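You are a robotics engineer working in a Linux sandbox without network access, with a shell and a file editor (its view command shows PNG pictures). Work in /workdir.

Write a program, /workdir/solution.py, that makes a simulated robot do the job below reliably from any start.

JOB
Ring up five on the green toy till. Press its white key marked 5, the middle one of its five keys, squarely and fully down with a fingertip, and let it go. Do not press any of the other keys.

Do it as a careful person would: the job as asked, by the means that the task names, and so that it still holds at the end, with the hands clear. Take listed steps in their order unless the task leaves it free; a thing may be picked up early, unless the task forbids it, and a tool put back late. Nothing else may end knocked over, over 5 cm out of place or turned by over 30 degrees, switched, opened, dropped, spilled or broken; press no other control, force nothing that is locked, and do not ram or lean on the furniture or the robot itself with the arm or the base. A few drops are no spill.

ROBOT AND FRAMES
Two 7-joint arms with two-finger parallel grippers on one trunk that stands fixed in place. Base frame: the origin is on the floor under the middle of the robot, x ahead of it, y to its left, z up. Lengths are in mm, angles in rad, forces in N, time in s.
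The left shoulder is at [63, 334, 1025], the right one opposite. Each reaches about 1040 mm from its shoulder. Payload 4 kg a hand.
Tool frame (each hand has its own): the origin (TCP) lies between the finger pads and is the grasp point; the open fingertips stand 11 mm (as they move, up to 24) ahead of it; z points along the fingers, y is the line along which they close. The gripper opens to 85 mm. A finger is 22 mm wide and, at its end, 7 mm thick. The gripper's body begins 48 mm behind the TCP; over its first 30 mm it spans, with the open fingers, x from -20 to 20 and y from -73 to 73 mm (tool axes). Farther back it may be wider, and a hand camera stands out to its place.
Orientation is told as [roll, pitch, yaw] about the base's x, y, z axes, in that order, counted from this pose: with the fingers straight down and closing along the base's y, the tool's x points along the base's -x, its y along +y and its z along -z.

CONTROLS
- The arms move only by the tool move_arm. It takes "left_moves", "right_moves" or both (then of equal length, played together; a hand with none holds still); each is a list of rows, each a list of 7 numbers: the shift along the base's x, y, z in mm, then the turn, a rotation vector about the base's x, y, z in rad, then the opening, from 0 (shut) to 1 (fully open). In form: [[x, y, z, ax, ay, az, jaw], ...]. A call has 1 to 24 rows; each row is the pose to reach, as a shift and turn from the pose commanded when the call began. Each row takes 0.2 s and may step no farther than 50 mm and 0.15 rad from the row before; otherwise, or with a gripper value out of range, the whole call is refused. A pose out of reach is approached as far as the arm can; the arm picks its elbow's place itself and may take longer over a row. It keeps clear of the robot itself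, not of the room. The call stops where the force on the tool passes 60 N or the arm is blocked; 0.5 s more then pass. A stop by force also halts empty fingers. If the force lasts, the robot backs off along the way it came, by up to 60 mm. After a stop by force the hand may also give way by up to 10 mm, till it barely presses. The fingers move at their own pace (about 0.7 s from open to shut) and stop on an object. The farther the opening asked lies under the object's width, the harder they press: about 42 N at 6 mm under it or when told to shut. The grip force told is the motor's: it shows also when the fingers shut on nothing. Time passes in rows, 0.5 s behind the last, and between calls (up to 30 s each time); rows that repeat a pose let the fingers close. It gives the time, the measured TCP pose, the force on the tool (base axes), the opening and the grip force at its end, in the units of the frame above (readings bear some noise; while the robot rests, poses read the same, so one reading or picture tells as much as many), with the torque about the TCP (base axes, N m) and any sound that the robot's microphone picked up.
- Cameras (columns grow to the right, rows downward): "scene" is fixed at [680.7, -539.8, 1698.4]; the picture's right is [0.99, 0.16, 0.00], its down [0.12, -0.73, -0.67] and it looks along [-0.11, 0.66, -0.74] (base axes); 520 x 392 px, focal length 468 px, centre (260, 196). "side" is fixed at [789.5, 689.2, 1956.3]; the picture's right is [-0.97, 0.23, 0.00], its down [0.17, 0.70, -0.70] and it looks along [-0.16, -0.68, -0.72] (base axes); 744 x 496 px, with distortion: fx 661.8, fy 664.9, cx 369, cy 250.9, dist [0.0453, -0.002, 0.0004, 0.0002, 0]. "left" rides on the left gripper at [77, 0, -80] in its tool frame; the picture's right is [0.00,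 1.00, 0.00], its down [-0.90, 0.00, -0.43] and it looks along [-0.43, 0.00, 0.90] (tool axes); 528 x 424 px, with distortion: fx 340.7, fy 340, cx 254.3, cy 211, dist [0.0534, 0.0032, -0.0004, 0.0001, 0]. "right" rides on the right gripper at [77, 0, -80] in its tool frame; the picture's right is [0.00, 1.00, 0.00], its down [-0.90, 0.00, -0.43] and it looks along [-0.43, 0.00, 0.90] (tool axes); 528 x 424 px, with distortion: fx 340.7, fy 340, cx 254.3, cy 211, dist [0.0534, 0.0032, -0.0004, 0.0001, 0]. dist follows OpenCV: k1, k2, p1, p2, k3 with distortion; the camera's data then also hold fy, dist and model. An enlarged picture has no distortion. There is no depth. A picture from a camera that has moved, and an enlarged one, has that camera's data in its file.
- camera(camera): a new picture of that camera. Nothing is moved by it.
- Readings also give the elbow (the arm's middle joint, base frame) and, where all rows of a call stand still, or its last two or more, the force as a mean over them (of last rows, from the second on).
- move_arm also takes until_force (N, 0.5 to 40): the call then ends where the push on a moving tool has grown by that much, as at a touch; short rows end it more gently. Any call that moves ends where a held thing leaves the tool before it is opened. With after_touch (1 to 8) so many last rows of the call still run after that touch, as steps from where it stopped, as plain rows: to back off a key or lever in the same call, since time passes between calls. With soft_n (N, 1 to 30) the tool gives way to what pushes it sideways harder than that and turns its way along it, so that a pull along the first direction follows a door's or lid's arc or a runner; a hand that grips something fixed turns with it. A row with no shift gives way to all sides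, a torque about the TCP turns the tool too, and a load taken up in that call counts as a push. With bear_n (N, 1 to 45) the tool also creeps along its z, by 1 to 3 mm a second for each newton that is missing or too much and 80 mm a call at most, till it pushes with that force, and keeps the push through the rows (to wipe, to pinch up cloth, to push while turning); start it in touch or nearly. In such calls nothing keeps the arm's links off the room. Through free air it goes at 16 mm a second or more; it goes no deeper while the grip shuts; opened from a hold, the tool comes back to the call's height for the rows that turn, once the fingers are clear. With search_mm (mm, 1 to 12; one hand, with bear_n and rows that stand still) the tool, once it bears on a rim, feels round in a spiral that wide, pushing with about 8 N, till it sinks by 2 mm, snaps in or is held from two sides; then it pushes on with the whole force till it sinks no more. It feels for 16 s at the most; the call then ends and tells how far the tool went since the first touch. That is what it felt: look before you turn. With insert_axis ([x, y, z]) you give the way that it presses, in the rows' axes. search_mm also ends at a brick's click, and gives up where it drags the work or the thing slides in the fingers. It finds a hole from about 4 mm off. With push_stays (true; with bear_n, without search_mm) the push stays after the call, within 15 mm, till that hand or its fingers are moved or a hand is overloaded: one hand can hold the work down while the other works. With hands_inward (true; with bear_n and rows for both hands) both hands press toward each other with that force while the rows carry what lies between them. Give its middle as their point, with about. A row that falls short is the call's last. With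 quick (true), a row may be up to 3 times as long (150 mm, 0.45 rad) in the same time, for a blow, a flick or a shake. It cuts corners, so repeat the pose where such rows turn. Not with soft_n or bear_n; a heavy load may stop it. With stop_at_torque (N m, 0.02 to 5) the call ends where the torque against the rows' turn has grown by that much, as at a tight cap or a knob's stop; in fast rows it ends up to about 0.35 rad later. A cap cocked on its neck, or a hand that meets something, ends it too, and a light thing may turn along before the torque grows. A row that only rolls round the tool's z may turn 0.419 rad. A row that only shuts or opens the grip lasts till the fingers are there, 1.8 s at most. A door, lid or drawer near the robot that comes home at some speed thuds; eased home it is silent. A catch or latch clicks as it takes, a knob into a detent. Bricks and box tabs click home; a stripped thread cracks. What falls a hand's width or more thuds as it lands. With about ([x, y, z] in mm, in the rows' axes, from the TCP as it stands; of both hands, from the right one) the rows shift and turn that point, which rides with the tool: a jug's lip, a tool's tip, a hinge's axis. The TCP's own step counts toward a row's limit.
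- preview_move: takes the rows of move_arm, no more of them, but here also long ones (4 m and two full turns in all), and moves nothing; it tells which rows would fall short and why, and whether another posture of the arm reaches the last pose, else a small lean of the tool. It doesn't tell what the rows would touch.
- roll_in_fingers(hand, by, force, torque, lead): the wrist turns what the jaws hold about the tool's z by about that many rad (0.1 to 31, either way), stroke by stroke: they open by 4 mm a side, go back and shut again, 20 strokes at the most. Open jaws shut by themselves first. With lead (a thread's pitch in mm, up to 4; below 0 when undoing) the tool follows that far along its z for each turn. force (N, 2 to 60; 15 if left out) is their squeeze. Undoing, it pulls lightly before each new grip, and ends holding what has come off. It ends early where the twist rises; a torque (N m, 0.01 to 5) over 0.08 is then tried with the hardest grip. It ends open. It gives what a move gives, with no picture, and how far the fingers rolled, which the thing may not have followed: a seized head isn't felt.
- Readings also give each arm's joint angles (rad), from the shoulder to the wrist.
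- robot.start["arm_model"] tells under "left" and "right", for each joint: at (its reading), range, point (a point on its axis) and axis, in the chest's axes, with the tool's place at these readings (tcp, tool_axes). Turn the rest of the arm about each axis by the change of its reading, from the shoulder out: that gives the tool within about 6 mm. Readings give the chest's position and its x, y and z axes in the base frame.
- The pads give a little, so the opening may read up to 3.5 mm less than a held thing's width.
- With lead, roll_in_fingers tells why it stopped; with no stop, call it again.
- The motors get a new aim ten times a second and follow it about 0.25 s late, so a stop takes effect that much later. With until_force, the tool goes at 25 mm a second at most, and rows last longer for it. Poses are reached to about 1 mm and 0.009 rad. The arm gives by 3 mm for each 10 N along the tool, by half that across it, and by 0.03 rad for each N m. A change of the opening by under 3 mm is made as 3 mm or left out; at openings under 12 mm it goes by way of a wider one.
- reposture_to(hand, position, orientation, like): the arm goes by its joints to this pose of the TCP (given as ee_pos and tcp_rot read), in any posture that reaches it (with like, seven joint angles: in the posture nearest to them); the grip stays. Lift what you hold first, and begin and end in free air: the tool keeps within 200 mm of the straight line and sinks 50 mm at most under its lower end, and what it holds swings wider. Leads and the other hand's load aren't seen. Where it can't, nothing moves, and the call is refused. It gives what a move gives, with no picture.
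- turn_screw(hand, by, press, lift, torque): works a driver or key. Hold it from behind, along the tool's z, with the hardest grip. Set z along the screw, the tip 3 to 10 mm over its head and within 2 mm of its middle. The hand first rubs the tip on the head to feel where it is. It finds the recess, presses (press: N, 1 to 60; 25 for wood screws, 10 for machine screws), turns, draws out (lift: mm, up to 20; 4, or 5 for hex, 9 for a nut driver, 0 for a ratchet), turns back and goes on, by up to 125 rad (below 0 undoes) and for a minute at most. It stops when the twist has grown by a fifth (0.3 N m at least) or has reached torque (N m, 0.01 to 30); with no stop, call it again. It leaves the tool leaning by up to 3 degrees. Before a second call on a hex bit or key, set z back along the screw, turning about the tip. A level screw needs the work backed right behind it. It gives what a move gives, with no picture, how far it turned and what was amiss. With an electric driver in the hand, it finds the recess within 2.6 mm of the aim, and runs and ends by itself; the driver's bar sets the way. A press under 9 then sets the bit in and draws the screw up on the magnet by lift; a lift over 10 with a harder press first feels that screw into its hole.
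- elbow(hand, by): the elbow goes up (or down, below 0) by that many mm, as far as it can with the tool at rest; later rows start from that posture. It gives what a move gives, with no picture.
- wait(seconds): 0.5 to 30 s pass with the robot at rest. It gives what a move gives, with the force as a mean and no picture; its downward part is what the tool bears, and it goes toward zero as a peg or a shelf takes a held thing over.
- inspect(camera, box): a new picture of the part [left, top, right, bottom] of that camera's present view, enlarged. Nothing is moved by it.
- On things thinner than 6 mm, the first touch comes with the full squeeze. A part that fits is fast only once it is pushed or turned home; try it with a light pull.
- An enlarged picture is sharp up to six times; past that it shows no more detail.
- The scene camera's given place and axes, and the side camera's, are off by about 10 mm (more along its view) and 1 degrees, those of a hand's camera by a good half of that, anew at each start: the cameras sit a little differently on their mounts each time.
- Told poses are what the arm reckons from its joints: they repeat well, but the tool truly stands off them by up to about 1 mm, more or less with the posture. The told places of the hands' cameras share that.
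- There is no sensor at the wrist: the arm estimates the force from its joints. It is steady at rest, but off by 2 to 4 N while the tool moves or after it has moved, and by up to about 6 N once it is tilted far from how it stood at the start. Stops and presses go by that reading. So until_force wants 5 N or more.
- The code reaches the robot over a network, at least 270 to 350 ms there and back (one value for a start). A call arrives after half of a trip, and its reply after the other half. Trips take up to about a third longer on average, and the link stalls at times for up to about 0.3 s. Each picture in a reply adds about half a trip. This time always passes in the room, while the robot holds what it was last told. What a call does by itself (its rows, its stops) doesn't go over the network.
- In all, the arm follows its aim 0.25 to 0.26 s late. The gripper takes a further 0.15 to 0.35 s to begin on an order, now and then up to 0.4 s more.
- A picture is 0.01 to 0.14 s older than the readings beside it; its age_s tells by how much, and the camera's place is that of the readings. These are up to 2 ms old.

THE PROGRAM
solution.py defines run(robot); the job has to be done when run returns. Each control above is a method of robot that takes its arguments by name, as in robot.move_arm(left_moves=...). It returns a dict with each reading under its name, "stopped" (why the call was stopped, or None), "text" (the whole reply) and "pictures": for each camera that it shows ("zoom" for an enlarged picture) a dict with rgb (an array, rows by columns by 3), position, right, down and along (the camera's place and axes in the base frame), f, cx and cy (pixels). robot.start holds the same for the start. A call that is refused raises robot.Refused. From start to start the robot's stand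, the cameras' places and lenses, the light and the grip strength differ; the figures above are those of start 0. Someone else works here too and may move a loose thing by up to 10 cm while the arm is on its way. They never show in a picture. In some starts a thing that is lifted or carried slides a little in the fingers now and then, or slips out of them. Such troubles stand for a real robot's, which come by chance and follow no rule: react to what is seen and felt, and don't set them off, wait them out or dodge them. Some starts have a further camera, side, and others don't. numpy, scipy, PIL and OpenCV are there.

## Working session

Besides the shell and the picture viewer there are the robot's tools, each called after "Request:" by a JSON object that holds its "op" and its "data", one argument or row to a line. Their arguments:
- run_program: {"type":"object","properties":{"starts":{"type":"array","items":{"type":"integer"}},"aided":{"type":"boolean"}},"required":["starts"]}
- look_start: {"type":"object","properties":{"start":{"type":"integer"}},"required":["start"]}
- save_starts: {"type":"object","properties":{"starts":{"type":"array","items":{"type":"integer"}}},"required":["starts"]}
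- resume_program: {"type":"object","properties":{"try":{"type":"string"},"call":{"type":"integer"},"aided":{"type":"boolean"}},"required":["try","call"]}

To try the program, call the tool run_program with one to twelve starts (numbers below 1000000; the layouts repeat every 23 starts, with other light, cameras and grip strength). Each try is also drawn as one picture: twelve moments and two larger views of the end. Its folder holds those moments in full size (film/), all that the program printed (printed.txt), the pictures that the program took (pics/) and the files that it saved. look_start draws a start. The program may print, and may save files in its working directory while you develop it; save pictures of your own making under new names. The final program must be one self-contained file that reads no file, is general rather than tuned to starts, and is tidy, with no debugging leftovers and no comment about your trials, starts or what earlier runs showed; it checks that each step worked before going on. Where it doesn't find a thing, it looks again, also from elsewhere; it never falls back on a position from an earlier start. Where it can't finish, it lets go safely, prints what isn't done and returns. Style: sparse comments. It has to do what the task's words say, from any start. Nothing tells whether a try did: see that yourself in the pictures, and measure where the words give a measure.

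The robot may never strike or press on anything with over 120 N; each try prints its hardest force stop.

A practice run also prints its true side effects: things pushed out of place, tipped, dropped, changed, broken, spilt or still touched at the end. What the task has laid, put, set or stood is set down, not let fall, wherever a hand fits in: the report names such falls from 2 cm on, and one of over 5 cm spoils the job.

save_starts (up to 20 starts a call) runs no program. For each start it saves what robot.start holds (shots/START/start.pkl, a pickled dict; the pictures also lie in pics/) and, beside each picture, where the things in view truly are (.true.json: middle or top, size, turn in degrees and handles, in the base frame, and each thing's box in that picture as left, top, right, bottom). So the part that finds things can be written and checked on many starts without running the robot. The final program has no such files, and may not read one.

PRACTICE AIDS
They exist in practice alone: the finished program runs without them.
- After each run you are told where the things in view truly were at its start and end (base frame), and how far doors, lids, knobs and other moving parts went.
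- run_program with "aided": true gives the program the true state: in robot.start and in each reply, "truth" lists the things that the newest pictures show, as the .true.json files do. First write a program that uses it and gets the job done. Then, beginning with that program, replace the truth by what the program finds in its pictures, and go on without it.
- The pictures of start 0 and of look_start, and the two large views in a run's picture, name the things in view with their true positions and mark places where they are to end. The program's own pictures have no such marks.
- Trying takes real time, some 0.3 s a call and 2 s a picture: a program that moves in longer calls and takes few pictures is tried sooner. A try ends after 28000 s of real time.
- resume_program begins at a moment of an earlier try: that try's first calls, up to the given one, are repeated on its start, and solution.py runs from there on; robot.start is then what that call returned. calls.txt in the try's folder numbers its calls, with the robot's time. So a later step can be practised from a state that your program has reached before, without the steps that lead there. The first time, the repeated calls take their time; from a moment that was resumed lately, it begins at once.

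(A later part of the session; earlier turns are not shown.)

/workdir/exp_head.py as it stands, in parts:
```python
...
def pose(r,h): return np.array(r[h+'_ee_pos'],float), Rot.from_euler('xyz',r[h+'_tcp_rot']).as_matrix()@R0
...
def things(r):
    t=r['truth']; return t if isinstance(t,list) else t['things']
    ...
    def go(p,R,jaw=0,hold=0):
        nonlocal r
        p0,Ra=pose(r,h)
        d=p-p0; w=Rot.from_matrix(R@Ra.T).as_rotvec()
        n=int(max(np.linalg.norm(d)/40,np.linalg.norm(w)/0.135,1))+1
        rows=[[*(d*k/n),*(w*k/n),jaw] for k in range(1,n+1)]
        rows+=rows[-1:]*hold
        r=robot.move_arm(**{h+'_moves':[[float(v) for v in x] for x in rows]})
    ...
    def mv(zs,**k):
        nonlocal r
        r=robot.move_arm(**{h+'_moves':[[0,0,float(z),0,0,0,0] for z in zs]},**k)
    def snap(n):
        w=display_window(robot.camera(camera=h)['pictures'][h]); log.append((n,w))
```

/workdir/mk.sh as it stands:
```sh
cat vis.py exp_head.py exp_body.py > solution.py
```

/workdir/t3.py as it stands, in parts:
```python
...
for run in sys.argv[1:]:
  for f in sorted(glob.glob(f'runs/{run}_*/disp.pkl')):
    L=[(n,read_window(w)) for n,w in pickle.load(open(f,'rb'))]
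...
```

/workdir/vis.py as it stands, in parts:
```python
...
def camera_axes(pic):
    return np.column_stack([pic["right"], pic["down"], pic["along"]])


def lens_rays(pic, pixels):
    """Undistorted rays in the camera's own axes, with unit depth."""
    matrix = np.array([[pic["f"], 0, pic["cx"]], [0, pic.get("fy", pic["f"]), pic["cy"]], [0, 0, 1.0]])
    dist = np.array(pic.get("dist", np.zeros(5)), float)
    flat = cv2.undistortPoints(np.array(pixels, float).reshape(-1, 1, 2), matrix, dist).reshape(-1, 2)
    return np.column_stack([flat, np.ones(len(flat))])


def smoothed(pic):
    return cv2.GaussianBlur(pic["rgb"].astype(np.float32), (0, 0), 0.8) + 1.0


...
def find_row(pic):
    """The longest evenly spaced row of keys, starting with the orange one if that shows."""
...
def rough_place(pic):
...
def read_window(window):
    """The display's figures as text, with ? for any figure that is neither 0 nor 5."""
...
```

```bash
cd /workdir; cat > exp_body.py <<'E'
    print('tilt',t,h)
    go(key-tip+[0,0,20],R,hold=1)
    extra=[]
    for z0,steps in ((-1,[17]),(1,[17]),(3,[17]),(5,[17]),(7,[17]),(1,[13,17]),(3,[13,17]),(5,[13,17]),(7,[13,17]),(3,[21]))*6:
        key=np.array([t for t in things(r) if 'five' in t['name']][0]['handles'][0])
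        d=key-tip+[0,0,z0]-pose(r,h)[0]
        fr=[0.3,0.55,0.75,0.87,0.95,1]
        r=robot.move_arm(**{h+'_moves':[[float(v) for v in [*(d*f),0,0,0,0]] for f in fr]})
        zz=(pose(r,h)[0]+tip-key)[2]; pre=r.get('heard'); f0=r[h+'_wrist_force'][2]; k0=[t.get('now') for t in things(r) if 'five' in t['name']][0]
        mv(-np.array(steps))
        k1=[t.get('now') for t in things(r) if 'five' in t['name']][0]
        extra.append((zz,k0,pre,r.get('heard'),r['stopped'],k1,f0,r[h+'_wrist_force'][2],(pose(r,h)[0]+tip-key)[2]))
        if pre or r.get('heard')!='click' or r['stopped'] or k1<2: print(z0,steps,extra[-1])
        mv([34])
        snap(f'z{z0} {steps}')
    pickle.dump(log,open('disp.pkl','wb'))
    pickle.dump(extra,open('extra.pkl','wb'))
REACH=725
E
sh mk.sh
```

```text
(no output)
```

Request:
{"op": "run_program", "data": {
  "starts": [2,7,9,12,13,14,15,16],
  "aided": true
}}

```text
start 2: the program ran to its end; ended at 344 s after 243 calls; force stops 0; side effects: none; picture: runs/010_start2/film.png
truly, at the start (base frame, mm): toy till five key middle [880.0, 0.0, 993.0], slid to -0.0 (shut 0.0, open 2.0)
truly, at the end (base frame, mm): toy till five key middle [892.0, 3.0, 993.0], slid to -0.0 (shut 0.0, open 2.0); toy till ten key middle [891.0, -32.0, 993.0], slid to -0.0 (shut 0.0, open 2.0); toy till two key middle [892.0, 38.0, 993.0], slid to -0.0 (shut 0.0, open 2.0); toy till sale key middle [891.0, -67.0, 993.0], slid to -0.0 (shut 0.0, open 2.0); toy till one key middle [892.0, 73.0, 993.0], slid to -0.0 (shut 0.0, open 2.0); toy till middle [932.0, 3.0, 982.0], turned -91.0 degrees; toy till drawer middle [921.0, 3.0, 937.0], slid to 0.1 (shut 0.0, open 100.0); washing machine program dial middle [764.0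, 84.0, 785.0], turned to 0.0 degrees (shut 0.0, open 315.0); washing machine soap drawer middle [835.0, 266.0, 771.0], slid to 0.0 (shut 0.0, open 180.0)
truly, parts that move: toy till five key slides from 0 (shut) to 2 (open) mm: -0 at the start, -0 to 2 on the way, -0 at the end; toy till ten key slides from 0 (shut) to 2 (open) mm: -0 at the start, -0 to -0 on the way, -0 at the end; toy till sale key slides from 0 (shut) to 2 (open) mm: -0 at the start, -0 to -0 on the way, -0 at the end; toy till two key slides from 0 (shut) to 2 (open) mm: -0 at the start, -0 to -0 on the way, -0 at the end; toy till one key slides from 0 (shut) to 2 (open) mm: -0 at the start, -0 to -0 on the way, -0 at the end; toy till drawer slides from 0 (shut) to 100 (open) mm: 0 at the start, 0 to 0.1 on the way, 0.1 at the end; washing machine program dial turns from 0 (shut) to 315 (open) degrees: 0 at the start, 0 to 0 on the way, 0 at the end; washing machine power button slides from 0 (shut) to 2 (open) mm: -0 at the start, -0 to -0 on the way, -0 at the end
staged 8.4 [0.372, 0.367, -0.003, 0.908, 0.0, 1.868, 0.017] None
tilt 40 right
7 [13, 17] (np.float64(7.444269658592702), -0.0, None, 'click, click', None, 2.0, -1.4, 3.5, np.float64(-2.5557303414074113))

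start 7: the program ran to its end; ended at 339 s after 243 calls; force stops 0; side effects: none; picture: runs/010_start7/film.png
truly, at the start (base frame, mm): toy till five key middle [880.0, 50.0, 993.0], slid to -0.0 (shut 0.0, open 2.0)
truly, at the end (base frame, mm): toy till five key middle [889.0, 47.0, 993.0], slid to -0.0 (shut 0.0, open 2.0); toy till two key middle [889.0, 82.0, 993.0], slid to -0.0 (shut 0.0, open 2.0); toy till ten key middle [890.0, 12.0, 993.0], slid to -0.0 (shut 0.0, open 2.0); toy till one key middle [889.0, 117.0, 993.0], slid to -0.0 (shut 0.0, open 2.0); toy till sale key middle [890.0, -23.0, 993.0], slid to -0.0 (shut 0.0, open 2.0); toy till middle [929.0, 48.0, 982.0], turned -90.0 degrees; toy till drawer middle [919.0, 47.0, 937.0], slid to 0.0 (shut 0.0, open 100.0); washing machine program dial middle [764.0, 134.0, 785.0], turned to 0.0 degrees (shut 0.0, open 315.0); washing machine power button middle [771.0, -71.0, 767.0], slid to -0.0 (shut 0.0, open 2.0); washing machine start button middle [771.0, -121.0, 767.0], slid to -0.0 (shut 0.0, open 2.0); washing machine soap drawer middle [835.0, 316.0, 771.0], slid to 0.0 (shut 0.0, open 180.0)
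truly, parts that move: toy till five key slides from 0 (shut) to 2 (open) mm: -0 at the start, -0 to 2 on the way, -0 at the end; toy till one key slides from 0 (shut) to 2 (open) mm: -0 at the start, -0 to -0 on the way, -0 at the end; toy till two key slides from 0 (shut) to 2 (open) mm: -0 at the start, -0 to -0 on the way, -0 at the end; toy till ten key slides from 0 (shut) to 2 (open) mm: -0 at the start, -0 to -0 on the way, -0 at the end; toy till sale key slides from 0 (shut) to 2 (open) mm: -0 at the start, -0 to -0 on the way, -0 at the end; toy till drawer slides from 0 (shut) to 100 (open) mm: 0 at the start, 0 to 0.1 on the way, 0 at the end; washing machine program dial turns from 0 (shut) to 315 (open) degrees: 0 at the start, 0 to 0 on the way, 0 at the end; washing machine power button slides from 0 (shut) to 2 (open) mm: -0 at the start, -0 to -0 on the way, -0 at the end
staged 8.1 [0.312, 0.37, -0.01, 0.902, 0.0, 1.871, 0.014] None
tilt 37 left
-1 [17] (np.float64(-1.1872174958075448), 1.4, 'click', None, None, 2.0, 1.3, 13.7, np.float64(-2.1872174958075448))
-1 [17] (np.float64(-1.6872174958075448), 2.0, 'click', None, None, 2.0, 1.2, 13.1, np.float64(-2.1872174958075448))

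start 9: the program ran to its end; ended at 343 s after 243 calls; force stops 0; side effects: none; picture: runs/010_start9/film.png
truly, at the start (base frame, mm): toy till five key middle [880.0, -50.0, 993.0], slid to -0.0 (shut 0.0, open 2.0)
truly, at the end (base frame, mm): toy till five key middle [893.0, -47.0, 993.0], slid to -0.0 (shut 0.0, open 2.0); toy till ten key middle [892.0, -82.0, 993.0], slid to -0.0 (shut 0.0, open 2.0); toy till two key middle [893.0, -12.0, 993.0], slid to -0.0 (shut 0.0, open 2.0); toy till sale key middle [892.0, -117.0, 993.0], slid to -0.0 (shut 0.0, open 2.0); toy till one key middle [893.0, 23.0, 993.0], slid to -0.0 (shut 0.0, open 2.0); toy till middle [933.0, -47.0, 982.0], turned -91.0 degrees; toy till drawer middle [922.0, -47.0, 937.0], slid to 0.0 (shut 0.0, open 100.0); washing machine program dial middle [764.0, 34.0, 785.0], turned to 0.0 degrees (shut 0.0, open 315.0); washing machine soap drawer middle [835.0, 216.0, 771.0], slid to 0.0 (shut 0.0, open 180.0)
truly, parts that move: toy till five key slides from 0 (shut) to 2 (open) mm: -0 at the start, -0 to 2 on the way, -0 at the end; toy till sale key slides from 0 (shut) to 2 (open) mm: -0 at the start, -0 to -0 on the way, -0 at the end; toy till ten key slides from 0 (shut) to 2 (open) mm: -0 at the start, -0 to -0 on the way, -0 at the end; toy till two key slides from 0 (shut) to 2 (open) mm: -0 at the start, -0 to -0 on the way, -0 at the end; toy till one key slides from 0 (shut) to 2 (open) mm: -0 at the start, -0 to -0 on the way, -0 at the end; toy till drawer slides from 0 (shut) to 100 (open) mm: 0 at the start, 0 to 0.1 on the way, 0 at the end; washing machine program dial turns from 0 (shut) to 315 (open) degrees: 0 at the start, 0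 to 0 on the way, 0 at the end; washing machine power button slides from 0 (shut) to 2 (open) mm: -0 at the start, -0 to -0 on the way, -0 at the end
staged 8.5 [0.333, 0.365, 0.024, 0.909, -0.01, 1.866, 0.021] None
tilt 37 right

start 12: the program ran to its end; ended at 337 s after 243 calls; force stops 0; side effects: none; picture: runs/010_start12/film.png
truly, at the start (base frame, mm): toy till five key middle [880.0, -50.0, 993.0], slid to -0.0 (shut 0.0, open 2.0)
truly, at the end (base frame, mm): toy till five key middle [890.0, -48.0, 993.0], slid to -0.0 (shut 0.0, open 2.0); toy till ten key middle [890.0, -83.0, 993.0], slid to -0.0 (shut 0.0, open 2.0); toy till two key middle [890.0, -13.0, 993.0], slid to -0.0 (shut 0.0, open 2.0); toy till sale key middle [889.0, -118.0, 993.0], slid to -0.0 (shut 0.0, open 2.0); toy till one key middle [890.0, 22.0, 993.0], slid to -0.0 (shut 0.0, open 2.0); toy till middle [930.0, -48.0, 982.0], turned -90.0 degrees; toy till drawer middle [919.0, -48.0, 937.0], slid to 0.0 (shut 0.0, open 100.0); washing machine program dial middle [764.0, 34.0, 785.0], turned to 0.0 degrees (shut 0.0, open 315.0); washing machine power button middle [771.0, -171.0, 767.0], slid to -0.0 (shut 0.0, open 2.0); washing machine start button middle [771.0, -221.0, 767.0], slid to -0.0 (shut 0.0, open 2.0); washing machine soap drawer middle [835.0, 216.0, 771.0], slid to 0.0 (shut 0.0, open 180.0)
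truly, parts that move: toy till five key slides from 0 (shut) to 2 (open) mm: -0 at the start, -0 to 2 on the way, -0 at the end; toy till sale key slides from 0 (shut) to 2 (open) mm: -0 at the start, -0 to -0 on the way, -0 at the end; toy till ten key slides from 0 (shut) to 2 (open) mm: -0 at the start, -0 to -0 on the way, -0 at the end; toy till two key slides from 0 (shut) to 2 (open) mm: -0 at the start, -0 to -0 on the way, -0 at the end; toy till one key slides from 0 (shut) to 2 (open) mm: -0 at the start, -0 to -0 on the way, -0 at the end; toy till drawer slides from 0 (shut) to 100 (open) mm: 0 at the start, 0 to 0.1 on the way, 0 at the end; washing machine program dial turns from 0 (shut) to 315 (open) degrees: 0 at the start, 0 to 0 on the way, 0 at the end; washing machine power button slides from 0 (shut) to 2 (open) mm: -0 at the start, -0 to -0 on the way, -0 at the end
staged 8.5 [0.309, 0.37, -0.019, 0.902, 0.007, 1.873, 0.01] None
tilt 37 right

start 13: the program ran to its end; ended at 356 s after 243 calls; force stops 0; side effects: none; picture: runs/010_start13/film.png
truly, at the start (base frame, mm): toy till five key middle [880.0, 50.0, 993.0], slid to -0.0 (shut 0.0, open 2.0)
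truly, at the end (base frame, mm): toy till five key middle [887.0, 48.0, 993.0], slid to -0.0 (shut 0.0, open 2.0); toy till two key middle [886.0, 83.0, 993.0], slid to -0.0 (shut 0.0, open 2.0); toy till ten key middle [887.0, 13.0, 993.0], slid to -0.0 (shut 0.0, open 2.0); toy till one key middle [886.0, 118.0, 993.0], slid to -0.0 (shut 0.0, open 2.0); toy till sale key middle [887.0, -22.0, 993.0], slid to -0.0 (shut 0.0, open 2.0); toy till middle [927.0, 48.0, 982.0], turned -90.0 degrees; toy till drawer middle [916.0, 48.0, 937.0], slid to 0.0 (shut 0.0, open 100.0); washing machine program dial middle [764.0, 134.0, 785.0], turned to 0.0 degrees (shut 0.0, open 315.0); washing machine power button middle [771.0, -71.0, 767.0], slid to -0.0 (shut 0.0, open 2.0); washing machine start button middle [771.0, -121.0, 767.0], slid to -0.0 (shut 0.0, open 2.0); washing machine soap drawer middle [835.0, 316.0, 771.0], slid to 0.0 (shut 0.0, open 180.0)
truly, parts that move: toy till five key slides from 0 (shut) to 2 (open) mm: -0 at the start, -0 to 2 on the way, -0 at the end; toy till one key slides from 0 (shut) to 2 (open) mm: -0 at the start, -0 to -0 on the way, -0 at the end; toy till two key slides from 0 (shut) to 2 (open) mm: -0 at the start, -0 to -0 on the way, -0 at the end; toy till ten key slides from 0 (shut) to 2 (open) mm: -0 at the start, -0 to -0 on the way, -0 at the end; toy till sale key slides from 0 (shut) to 2 (open) mm: -0 at the start, -0 to -0 on the way, -0 at the end; toy till drawer slides from 0 (shut) to 100 (open) mm: 0 at the start, 0 to 0.1 on the way, 0 at the end; washing machine program dial turns from 0 (shut) to 315 (open) degrees: 0 at the start, 0 to 0 on the way, 0 at the end; washing machine power button slides from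 0 (shut) to 2 (open) mm: -0 at the start, -0 to -0 on the way, -0 at the end
staged 8.3 [0.321, 0.367, 0.0, 0.909, -0.002, 1.869, 0.019] None
tilt 37 left
-1 [17] (np.float64(0.31278250419245524), 1.1, 'click', None, None, 2.0, 2.8, 15.9, np.float64(-1.1872174958075448))
-1 [17] (np.float64(-0.08721749580752203), 1.5, 'click', None, None, 2.0, 3.2, 13.4, np.float64(-1.1872174958075448))

start 14: the program ran to its end; ended at 341 s after 243 calls; force stops 0; side effects: none; picture: runs/010_start14/film.png
truly, at the start (base frame, mm): toy till five key middle [880.0, 0.0, 993.0], slid to -0.0 (shut 0.0, open 2.0)
truly, at the end (base frame, mm): toy till five key middle [892.0, -4.0, 993.0], slid to -0.0 (shut 0.0, open 2.0); toy till two key middle [891.0, 31.0, 993.0], slid to -0.0 (shut 0.0, open 2.0); toy till ten key middle [892.0, -39.0, 993.0], slid to -0.0 (shut 0.0, open 2.0); toy till one key middle [891.0, 66.0, 993.0], slid to -0.0 (shut 0.0, open 2.0); toy till sale key middle [892.0, -74.0, 993.0], slid to -0.0 (shut 0.0, open 2.0); toy till middle [932.0, -4.0, 982.0], turned -90.0 degrees; toy till drawer middle [921.0, -4.0, 937.0], slid to 0.0 (shut 0.0, open 100.0); washing machine program dial middle [764.0, 84.0, 785.0], turned to 0.0 degrees (shut 0.0, open 315.0); washing machine power button middle [771.0, -121.0, 767.0], slid to -0.0 (shut 0.0, open 2.0); washing machine start button middle [771.0, -171.0, 767.0], slid to -0.0 (shut 0.0, open 2.0); washing machine soap drawer middle [835.0, 266.0, 771.0], slid to 0.0 (shut 0.0, open 180.0)
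truly, parts that move: toy till five key slides from 0 (shut) to 2 (open) mm: -0 at the start, -0 to 2 on the way, -0 at the end; toy till two key slides from 0 (shut) to 2 (open) mm: -0 at the start, -0 to -0 on the way, -0 at the end; toy till one key slides from 0 (shut) to 2 (open) mm: -0 at the start, -0 to -0 on the way, -0 at the end; toy till ten key slides from 0 (shut) to 2 (open) mm: -0 at the start, -0 to -0 on the way, -0 at the end; toy till sale key slides from 0 (shut) to 2 (open) mm: -0 at the start, -0 to -0 on the way, -0 at the end; toy till drawer slides from 0 (shut) to 100 (open) mm: 0 at the start, 0 to 0.1 on the way, 0 at the end; washing machine program dial turns from 0 (shut) to 315 (open) degrees: 0 at the start, 0 to 0 on the way, 0 at the end; washing machine power button slides from 0 (shut) to 2 (open) mm: -0 at the start, -0 to -0 on the way, -0 at the end
staged 8.4 [0.36, 0.368, -0.024, 0.904, 0.005, 1.871, 0.01] None
tilt 40 left
-1 [17] (np.float64(-2.4557303414073886), 2.0, 'click', None, None, 2.0, 5.8, 16.5, np.float64(-2.9557303414073886))
-1 [17] (np.float64(-2.255730341407343), 1.8, 'click', None, None, 2.0, 5.3, 16.4, np.float64(-2.855730341407366))

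start 15: the program ran to its end; ended at 336 s after 243 calls; force stops 0; side effects: none; picture: runs/010_start15/film.png
truly, at the start (base frame, mm): toy till five key middle [880.0, 50.0, 993.0], slid to -0.0 (shut 0.0, open 2.0)
truly, at the end (base frame, mm): toy till five key middle [891.0, 47.0, 993.0], slid to -0.0 (shut 0.0, open 2.0); toy till two key middle [891.0, 82.0, 993.0], slid to -0.0 (shut 0.0, open 2.0); toy till ten key middle [892.0, 12.0, 993.0], slid to -0.0 (shut 0.0, open 2.0); toy till one key middle [891.0, 117.0, 993.0], slid to -0.0 (shut 0.0, open 2.0); toy till sale key middle [892.0, -23.0, 993.0], slid to -0.0 (shut 0.0, open 2.0); toy till middle [931.0, 47.0, 982.0], turned -90.0 degrees; toy till drawer middle [921.0, 47.0, 937.0], slid to 0.0 (shut 0.0, open 100.0); washing machine power button middle [771.0, -71.0, 767.0], slid to -0.0 (shut 0.0, open 2.0); washing machine start button middle [771.0, -121.0, 767.0], slid to -0.0 (shut 0.0, open 2.0); washing machine soap drawer middle [835.0, 316.0, 771.0], slid to 0.0 (shut 0.0, open 180.0)
truly, parts that move: toy till five key slides from 0 (shut) to 2 (open) mm: -0 at the start, -0 to 2 on the way, -0 at the end; toy till one key slides from 0 (shut) to 2 (open) mm: -0 at the start, -0 to -0 on the way, -0 at the end; toy till two key slides from 0 (shut) to 2 (open) mm: -0 at the start, -0 to -0 on the way, -0 at the end; toy till ten key slides from 0 (shut) to 2 (open) mm: -0 at the start, -0 to -0 on the way, -0 at the end; toy till sale key slides from 0 (shut) to 2 (open) mm: -0 at the start, -0 to -0 on the way, -0 at the end; toy till drawer slides from 0 (shut) to 100 (open) mm: 0 at the start, 0 to 0.1 on the way, 0 at the end; washing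 machine program dial turns from 0 (shut) to 315 (open) degrees: 0 at the start, 0 to 0 on the way, 0 at the end; washing machine power button slides from 0 (shut) to 2 (open) mm: -0 at the start, -0 to -0 on the way, -0 at the end
staged 8.1 [0.321, 0.37, 0.0, 0.902, 0.0, 1.871, 0.012] None
tilt 37 left
7 [13, 17] (np.float64(6.2127825041924325), -0.0, None, 'click, click', None, 2.0, 3.6, 9.3, np.float64(-2.3872174958075902))
7 [17] (np.float64(8.912782504192478), -0.0, None, 'click', None, 1.4, 3.7, 6.3, np.float64(-1.7872174958075675))
7 [13, 17] (np.float64(8.212782504192432), -0.0, None, 'click, click', None, 2.0, 3.3, 8.9, np.float64(-2.487217495807613))
7 [13, 17] (np.float64(6.912782504192478), -0.0, None, 'click, click', None, 2.0, 2.6, 8.3, np.float64(-2.3872174958075902))
7 [17] (np.float64(5.7127825041924325), -0.0, None, 'click, click', None, 2.0, 4.1, 11.1, np.float64(-2.3872174958075902))
7 [13, 17] (np.float64(6.912782504192478), -0.0, None, 'click, click', None, 2.0, 3.0, 8.0, np.float64(-2.2872174958075675))

start 16: the program ran to its end; ended at 342 s after 243 calls; force stops 1, the hardest at 60 N; side effects: none; picture: runs/010_start16/film.png
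truly, at the start (base frame, mm): toy till five key middle [880.0, 0.0, 993.0], slid to -0.0 (shut 0.0, open 2.0)
truly, at the end (base frame, mm): toy till five key middle [893.0, -4.0, 993.0], slid to -0.0 (shut 0.0, open 2.0); toy till two key middle [892.0, 31.0, 993.0], slid to -0.0 (shut 0.0, open 2.0); toy till ten key middle [893.0, -39.0, 993.0], slid to -0.0 (shut 0.0, open 2.0); toy till one key middle [892.0, 66.0, 993.0], slid to -0.0 (shut 0.0, open 2.0); toy till sale key middle [893.0, -74.0, 993.0], slid to -0.0 (shut 0.0, open 2.0); toy till middle [933.0, -4.0, 982.0], turned -90.0 degrees; toy till drawer middle [922.0, -4.0, 937.0], slid to 0.0 (shut 0.0, open 100.0); washing machine program dial middle [764.0, 84.0, 785.0], turned to 0.0 degrees (shut 0.0, open 315.0); washing machine power button middle [771.0, -121.0, 767.0], slid to -0.0 (shut 0.0, open 2.0); washing machine start button middle [771.0, -171.0, 767.0], slid to -0.0 (shut 0.0, open 2.0); washing machine soap drawer middle [835.0, 266.0, 771.0], slid to 0.0 (shut 0.0, open 180.0)
truly, parts that move: toy till five key slides from 0 (shut) to 2 (open) mm: -0 at the start, -0 to 2 on the way, -0 at the end; toy till two key slides from 0 (shut) to 2 (open) mm: -0 at the start, -0 to -0 on the way, -0 at the end; toy till one key slides from 0 (shut) to 2 (open) mm: -0 at the start, -0 to -0 on the way, -0 at the end; toy till ten key slides from 0 (shut) to 2 (open) mm: -0 at the start, -0 to -0 on the way, -0 at the end; toy till sale key slides from 0 (shut) to 2 (open) mm: -0 at the start, -0 to -0 on the way, -0 at the end; toy till drawer slides from 0 (shut) to 100 (open) mm: 0 at the start, 0 to 0.1 on the way, 0 at the end; washing machine program dial turns from 0 (shut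) to 315 (open) degrees: 0 at the start, 0 to 0 on the way, 0 at the end; washing machine power button slides from 0 (shut) to 2 (open) mm: -0 at the start, -0 to -0 on the way, -0 at the end
staged 8.3 [0.387, 0.367, 0.03, 0.906, -0.016, 1.869, 0.023] None
tilt 40 left
3 [21] (np.float64(4.944269658592702), -0.0, None, 'click, click, click', 'stopped in row 1 (left hand): the force on the tool passed its limit at 60 N (the readings are from after the stop); the commanded pose is now the measured one', 1.5, -1.4, 1.3, np.float64(-2.5557303414074113))
```

```bash
cd /workdir; cat > t4.py <<'E'
import sys,glob,pickle,collections
from vis import *
rows=[];fin=[]
for run in sys.argv[1:]:
  for f in sorted(glob.glob(f'runs/{run}_*/disp.pkl')):
    D=pickle.load(open(f,'rb')); X=pickle.load(open(f.replace('disp','extra'),'rb'))
    fin.append(D[-1][1]); prev='0'; nb=0
    off=np.median([x[-1] for x in X])+2.4
    for (n,w),x in zip(D,X):
        d=read_window(w)[-1:]
        assert d in ('0','5'),(f,n,d)
        bad=d==prev or 'click, click' in str(x[3]); nb+=d==prev
        if bad: print(f[5:17],n,'z',round(x[0]-off,1),x[1:4],'parity' if d==prev else '')
        rows.append((n.split(' ',1)[1],x[0]-off,bad,x[7]-x[6])); prev=d
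    print(f,'expected',5*(len(D)+nb))
for prof in sorted({r[0] for r in rows}):
    print(prof,[(z,sum(r[2] for r in rows if r[0]==prof and round(r[1])==z),sum(1 for r in rows if r[0]==prof and round(r[1])==z)) for z in range(-3,11)])
cv2.imwrite('m0.png',np.hstack(fin)[:,:2000])
E
python3 t4.py 010
```

```text
runs/010_start12/disp.pkl expected 300
010_start13/ z1 [17] z -0.6 (0.4, None, 'click') parity
010_start13/ z1 [13, 17] z -0.2 (0.3, None, 'click') parity
runs/010_start13/disp.pkl expected 310
010_start14/ z-1 [17] z -1.9 (1.8, 'click', None) parity
runs/010_start14/disp.pkl expected 305
010_start15/ z5 [13, 17] z 5.0 (-0.0, None, 'click') parity
010_start15/ z7 [13, 17] z 6.4 (-0.0, None, 'click, click') parity
010_start15/ z7 [17] z 9.1 (-0.0, None, 'click') parity
010_start15/ z7 [13, 17] z 5.3 (-0.0, None, 'click') parity
010_start15/ z7 [13, 17] z 8.4 (-0.0, None, 'click, click') parity
010_start15/ z5 [13, 17] z 5.0 (-0.0, None, 'click') parity
010_start15/ z7 [13, 17] z 7.1 (-0.0, None, 'click, click') parity
010_start15/ z7 [17] z 5.9 (-0.0, None, 'click, click') parity
010_start15/ z5 [13, 17] z 5.9 (-0.0, None, 'click') parity
010_start15/ z7 [13, 17] z 7.1 (-0.0, None, 'click, click') parity
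runs/010_start15/disp.pkl expected 350
010_start16/ z3 [21] z 5.9 (-0.0, None, 'click, click, click') 
010_start16/ z5 [13, 17] z 5.9 (-0.0, None, 'click') parity
runs/010_start16/disp.pkl expected 305
010_start2/d z7 [13, 17] z 7.7 (-0.0, None, 'click, click') parity
010_start2/d z-1 [17] z -0.5 (0.4, None, 'click') parity
010_start2/d z5 [13, 17] z 5.1 (-0.0, None, 'click') parity
runs/010_start2/disp.pkl expected 315
010_start7/d z-1 [17] z -1.4 (1.4, 'click', None) parity
010_start7/d z-1 [17] z -0.2 (0.1, None, 'click') parity
runs/010_start7/disp.pkl expected 310
010_start9/d z7 [17] z 7.8 (-0.0, None, 'click') parity
010_start9/d z7 [13, 17] z 9.7 (-0.0, None, 'click') parity
runs/010_start9/disp.pkl expected 310
[13, 17] [(-3, 0, 0), (-2, 0, 0), (-1, 0, 0), (0, 1, 18), (1, 0, 17), (2, 0, 21), (3, 0, 23), (4, 0, 29), (5, 4, 24), (6, 3, 26), (7, 2, 16), (8, 2, 9), (9, 0, 8), (10, 1, 1)]
[17] [(-3, 0, 0), (-2, 1, 3), (-1, 2, 11), (0, 2, 50), (1, 0, 19), (2, 0, 27), (3, 0, 26), (4, 0, 23), (5, 0, 17), (6, 1, 23), (7, 0, 17), (8, 1, 16), (9, 1, 8), (10, 0, 0)]
[21] [(-3, 0, 0), (-2, 0, 0), (-1, 0, 0), (0, 0, 2), (1, 0, 5), (2, 0, 7), (3, 0, 13), (4, 0, 9), (5, 0, 9), (6, 1, 2), (7, 0, 1), (8, 0, 0), (9, 0, 0), (10, 0, 0)]
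```

View /workdir/m0.png

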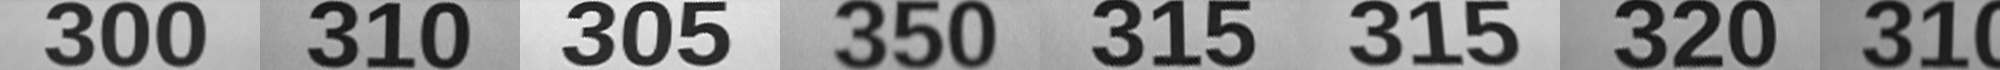

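```bash
cd /workdir; cat > t5.py <<'E'
import pickle,numpy as np,glob
from vis import *
np.set_printoptions(precision=2,suppress=True,linewidth=220)
PAD=np.array([11,0,24.])
def project(pic,P,mount=np.zeros(6)):
    seen=((np.atleast_2d(P)-pic['position'])@camera_axes(pic)-mount[:3])@Rotation.from_rotvec(mount[3:]).as_matrix()
    K=np.array([[pic["f"], 0, pic["cx"]], [0, pic.get("fy", pic["f"]), pic["cy"]], [0, 0, 1.0]])
    return cv2.projectPoints(seen,np.zeros(3),np.zeros(3),K,np.array(pic['dist'],float))[0].reshape(-1,2)
def fingertip(pic,guess):
    r,g,b=cv2.split(smoothed(pic))
    u,v=np.round(guess).astype(int)
    win=np.s_[v-30:v+35,u-50:u+50]
    tint=((g+b)/2-r)[win]
    mask=(tint<0.5*np.median(tint[:10])).astype(np.uint8)
    n,lab=cv2.connectedComponents(mask)
    m=lab==lab[-1,50]
    top=np.argmax(m.sum(1)>=15)
    cols=np.nonzero(m[top+4])[0]
    c=int(cols.mean())
    prof=tint[top-6:top+6,c-8:c+9].mean(1); prof=np.clip((prof-prof[-2:].mean())/(prof[:2].mean()-prof[-2:].mean()),0,1)
    edge=top-6.5+prof.sum()
    return np.array([u-50+cols.mean(),v-30+edge]),len(cols)
def fit(views,guess,tip=None,w=None):
    w=w or [0.5]*len(views)
    def misses(x):
        along = x[4] * np.array([np.cos(x[3]), np.sin(x[3]), 0.0])
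        slant = Rotation.from_rotvec(x[8:11]).as_matrix()
        out=[]
        for (pic,row),s in zip(views,w):
            keys = x[:3] + np.outer(np.array(list(row)) - 2, along)
            seen = ((keys - pic["position"]) @ camera_axes(pic) - x[5:8]) @ slant
            rays = np.array([k["ray"] for k in row.values()])
            out.append((seen - rays * seen[:, 2:])[:, :2].ravel()/s)
        if tip is not None:
            pic,P,ray=tip
            seen=((P - pic["position"]) @ camera_axes(pic) - x[5:8]) @ slant
            out.append((seen-ray*seen[2])[:2]/0.2)
        return np.concatenate(out)
    def cost(x): return np.concatenate([misses(x),[(x[4]-35)/0.05],x[5:8]/[5,5,12],x[8:]/0.008])
    row=views[0][1]; step=row[4]['at']-row[0]['at']
    x=np.concatenate([guess,[np.arctan2(step[1],step[0]),35],np.zeros(6)])
    x=least_squares(cost,x,x_scale=[1,1,1,.01,1,1,1,1,.01,.01,.01]).x
    return x,np.sqrt(np.mean(misses(x)**2))*.5
if __name__=='__main__':
  E={}
  for f in sorted(glob.glob('runs/00[56]*/views.pkl')):
    if '006_start6' in f: continue
    h,key,log,_=pickle.load(open(f,'rb'))
    V=[(p,dict(enumerate(find_row(p)))) for p,_ in log]
    print(f,h,[len(r) for p,r in V])
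    pic,(P,R)=log[7]
    g=project(pic,P+R@PAD)[0]; px,wd=fingertip(pic,g)
    tip=(pic,P+R@PAD,lens_rays(pic,px)[0])
    for name,sub in (('all',[0,1,2,3,4,5,6]),('roll',[0,1,2,6]),('yaw',[0,3,4,6]),('noroll',[0,3,4,5,6])):
        W=[V[i] for i in sub if len(V[i][1])==5]
        x,e=fit(W,rough_place(W[0][0])); y,e2=fit(W,rough_place(W[0][0]),tip)
        E.setdefault(name,[]).append(np.r_[x[:3]-key,y[:3]-key])
        if name=='all': print('   ',len(W),x[:3]-key,x[5:8],round(e,2),'tip',px-project(pic,P+R@PAD,x[5:])[0],wd,'|',y[:3]-key,y[5:8],np.degrees(y[8:]),round(e2,2))
  for n,e in E.items(): print(n,np.mean(e,0),np.std(e,0))
E
python3 t5.py
```

```text
runs/005_start2/views.pkl right [5, 5, 5, 5, 5, 5, 0, 0, 5]
    6 [-0.71 -1.42 -0.69] [-3.36  3.09  3.15] 0.24 tip [0.42 6.24] 35 | [ 0.05 -1.1  -1.13] [-3.4   0.24  4.26] [-0.45 -0.28 -0.04] 0.36
runs/005_start3/views.pkl right [5, 5, 5, 5, 5, 5, 5, 0, 5]
    7 [-0.16 -1.04 -1.64] [-3.64  0.53 -1.57] 0.28 tip [4.   5.91] 34 | [ 0.72 -0.32 -2.44] [-5.17 -2.12 -0.19] [-0.37 -0.2   0.17] 0.44
runs/005_start4/views.pkl left [5, 5, 5, 5, 5, 5, 5, 0, 5]
    7 [-0.1  -0.66 -2.58] [-3.24  3.31  5.91] 0.23 tip [7.78 5.17] 44 | [ 1.01 -0.27 -3.27] [-6.24  1.14  7.18] [0.22 0.5  0.6 ] 0.47
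runs/005_start5/views.pkl left [5, 5, 5, 5, 5, 5, 0, 0, 5]
    6 [ 0.3  -0.3  -2.23] [-1.67  4.84  4.56] 0.15 tip [5.25 4.06] 43 | [ 0.88 -0.22 -2.44] [-3.99  2.98  5.26] [-0.48  0.29  0.29] 0.29
runs/006_start1/views.pkl left [5, 5, 5, 5, 5, 5, 5, 0, 5]
    7 [-0.79 -0.59 -2.04] [ -2.33  -3.77 -16.92] 0.21 tip [11.62  7.42] 42 | [ 1.13  0.11 -3.26] [ -7.77  -7.47 -14.5 ] [-0.51  0.85  0.68] 0.73
runs/006_start7/views.pkl left [5, 5, 5, 5, 5, 5, 5, 0, 5]
    7 [ 0.76  0.22 -1.21] [ 2.27 -6.8  -7.14] 0.17 tip [-1.86  4.01] 33 | [ 1.41 -0.21 -1.78] [ 2.99 -8.64 -6.14] [-0.15  0.03  0.35] 0.26
runs/006_start8/views.pkl left [5, 5, 5, 5, 5, 5, 0, 0, 5]
    6 [-0.73 -0.16 -1.96] [ 1.2   3.15 -0.85] 0.17 tip [14.48  7.  ] 49 | [ 0.54  0.2  -2.46] [-5.49 -0.31  0.82] [-1.09  0.66  2.1 ] 0.59
all [-0.21 -0.56 -1.76  0.82 -0.26 -2.4 ] [0.55 0.51 0.59 0.41 0.39 0.71]
roll [ 0.46 -0.38 -2.37  1.95 -0.31 -3.8 ] [1.45 0.61 1.61 0.33 0.36 0.83]
yaw [-0.3  -0.84 -0.41  0.61  0.02  0.59] [0.53 0.71 3.5  0.7  0.91 5.57]
noroll [-0.27 -0.85 -2.94  0.84  0.1  -0.83] [0.55 0.73 1.01 0.52 0.9  1.75]
```

```bash
cd /workdir; python3 - <<'E'
s=open('exp_body.py').read()
a=s.index("((-1,[17])"); b=s.index("*6:")
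s=s[:a]+"[(z,p) for p in ([13,25],[15,26],[17,24]) for z in (1,3,5,7)]*5:"+s[b+3:]
s=s.replace("mv([34])","mv([42])")
open('exp_body.py','w').write(s)
E
sh mk.sh; head -5 exp_body.py
```

```text
    print('tilt',t,h)
    go(key-tip+[0,0,20],R,hold=1)
    extra=[]
    for z0,steps in [(z,p) for p in ([13,25],[15,26],[17,24]) for z in (1,3,5,7)]*5:
        key=np.array([t for t in things(r) if 'five' in t['name']][0]['handles'][0])
```

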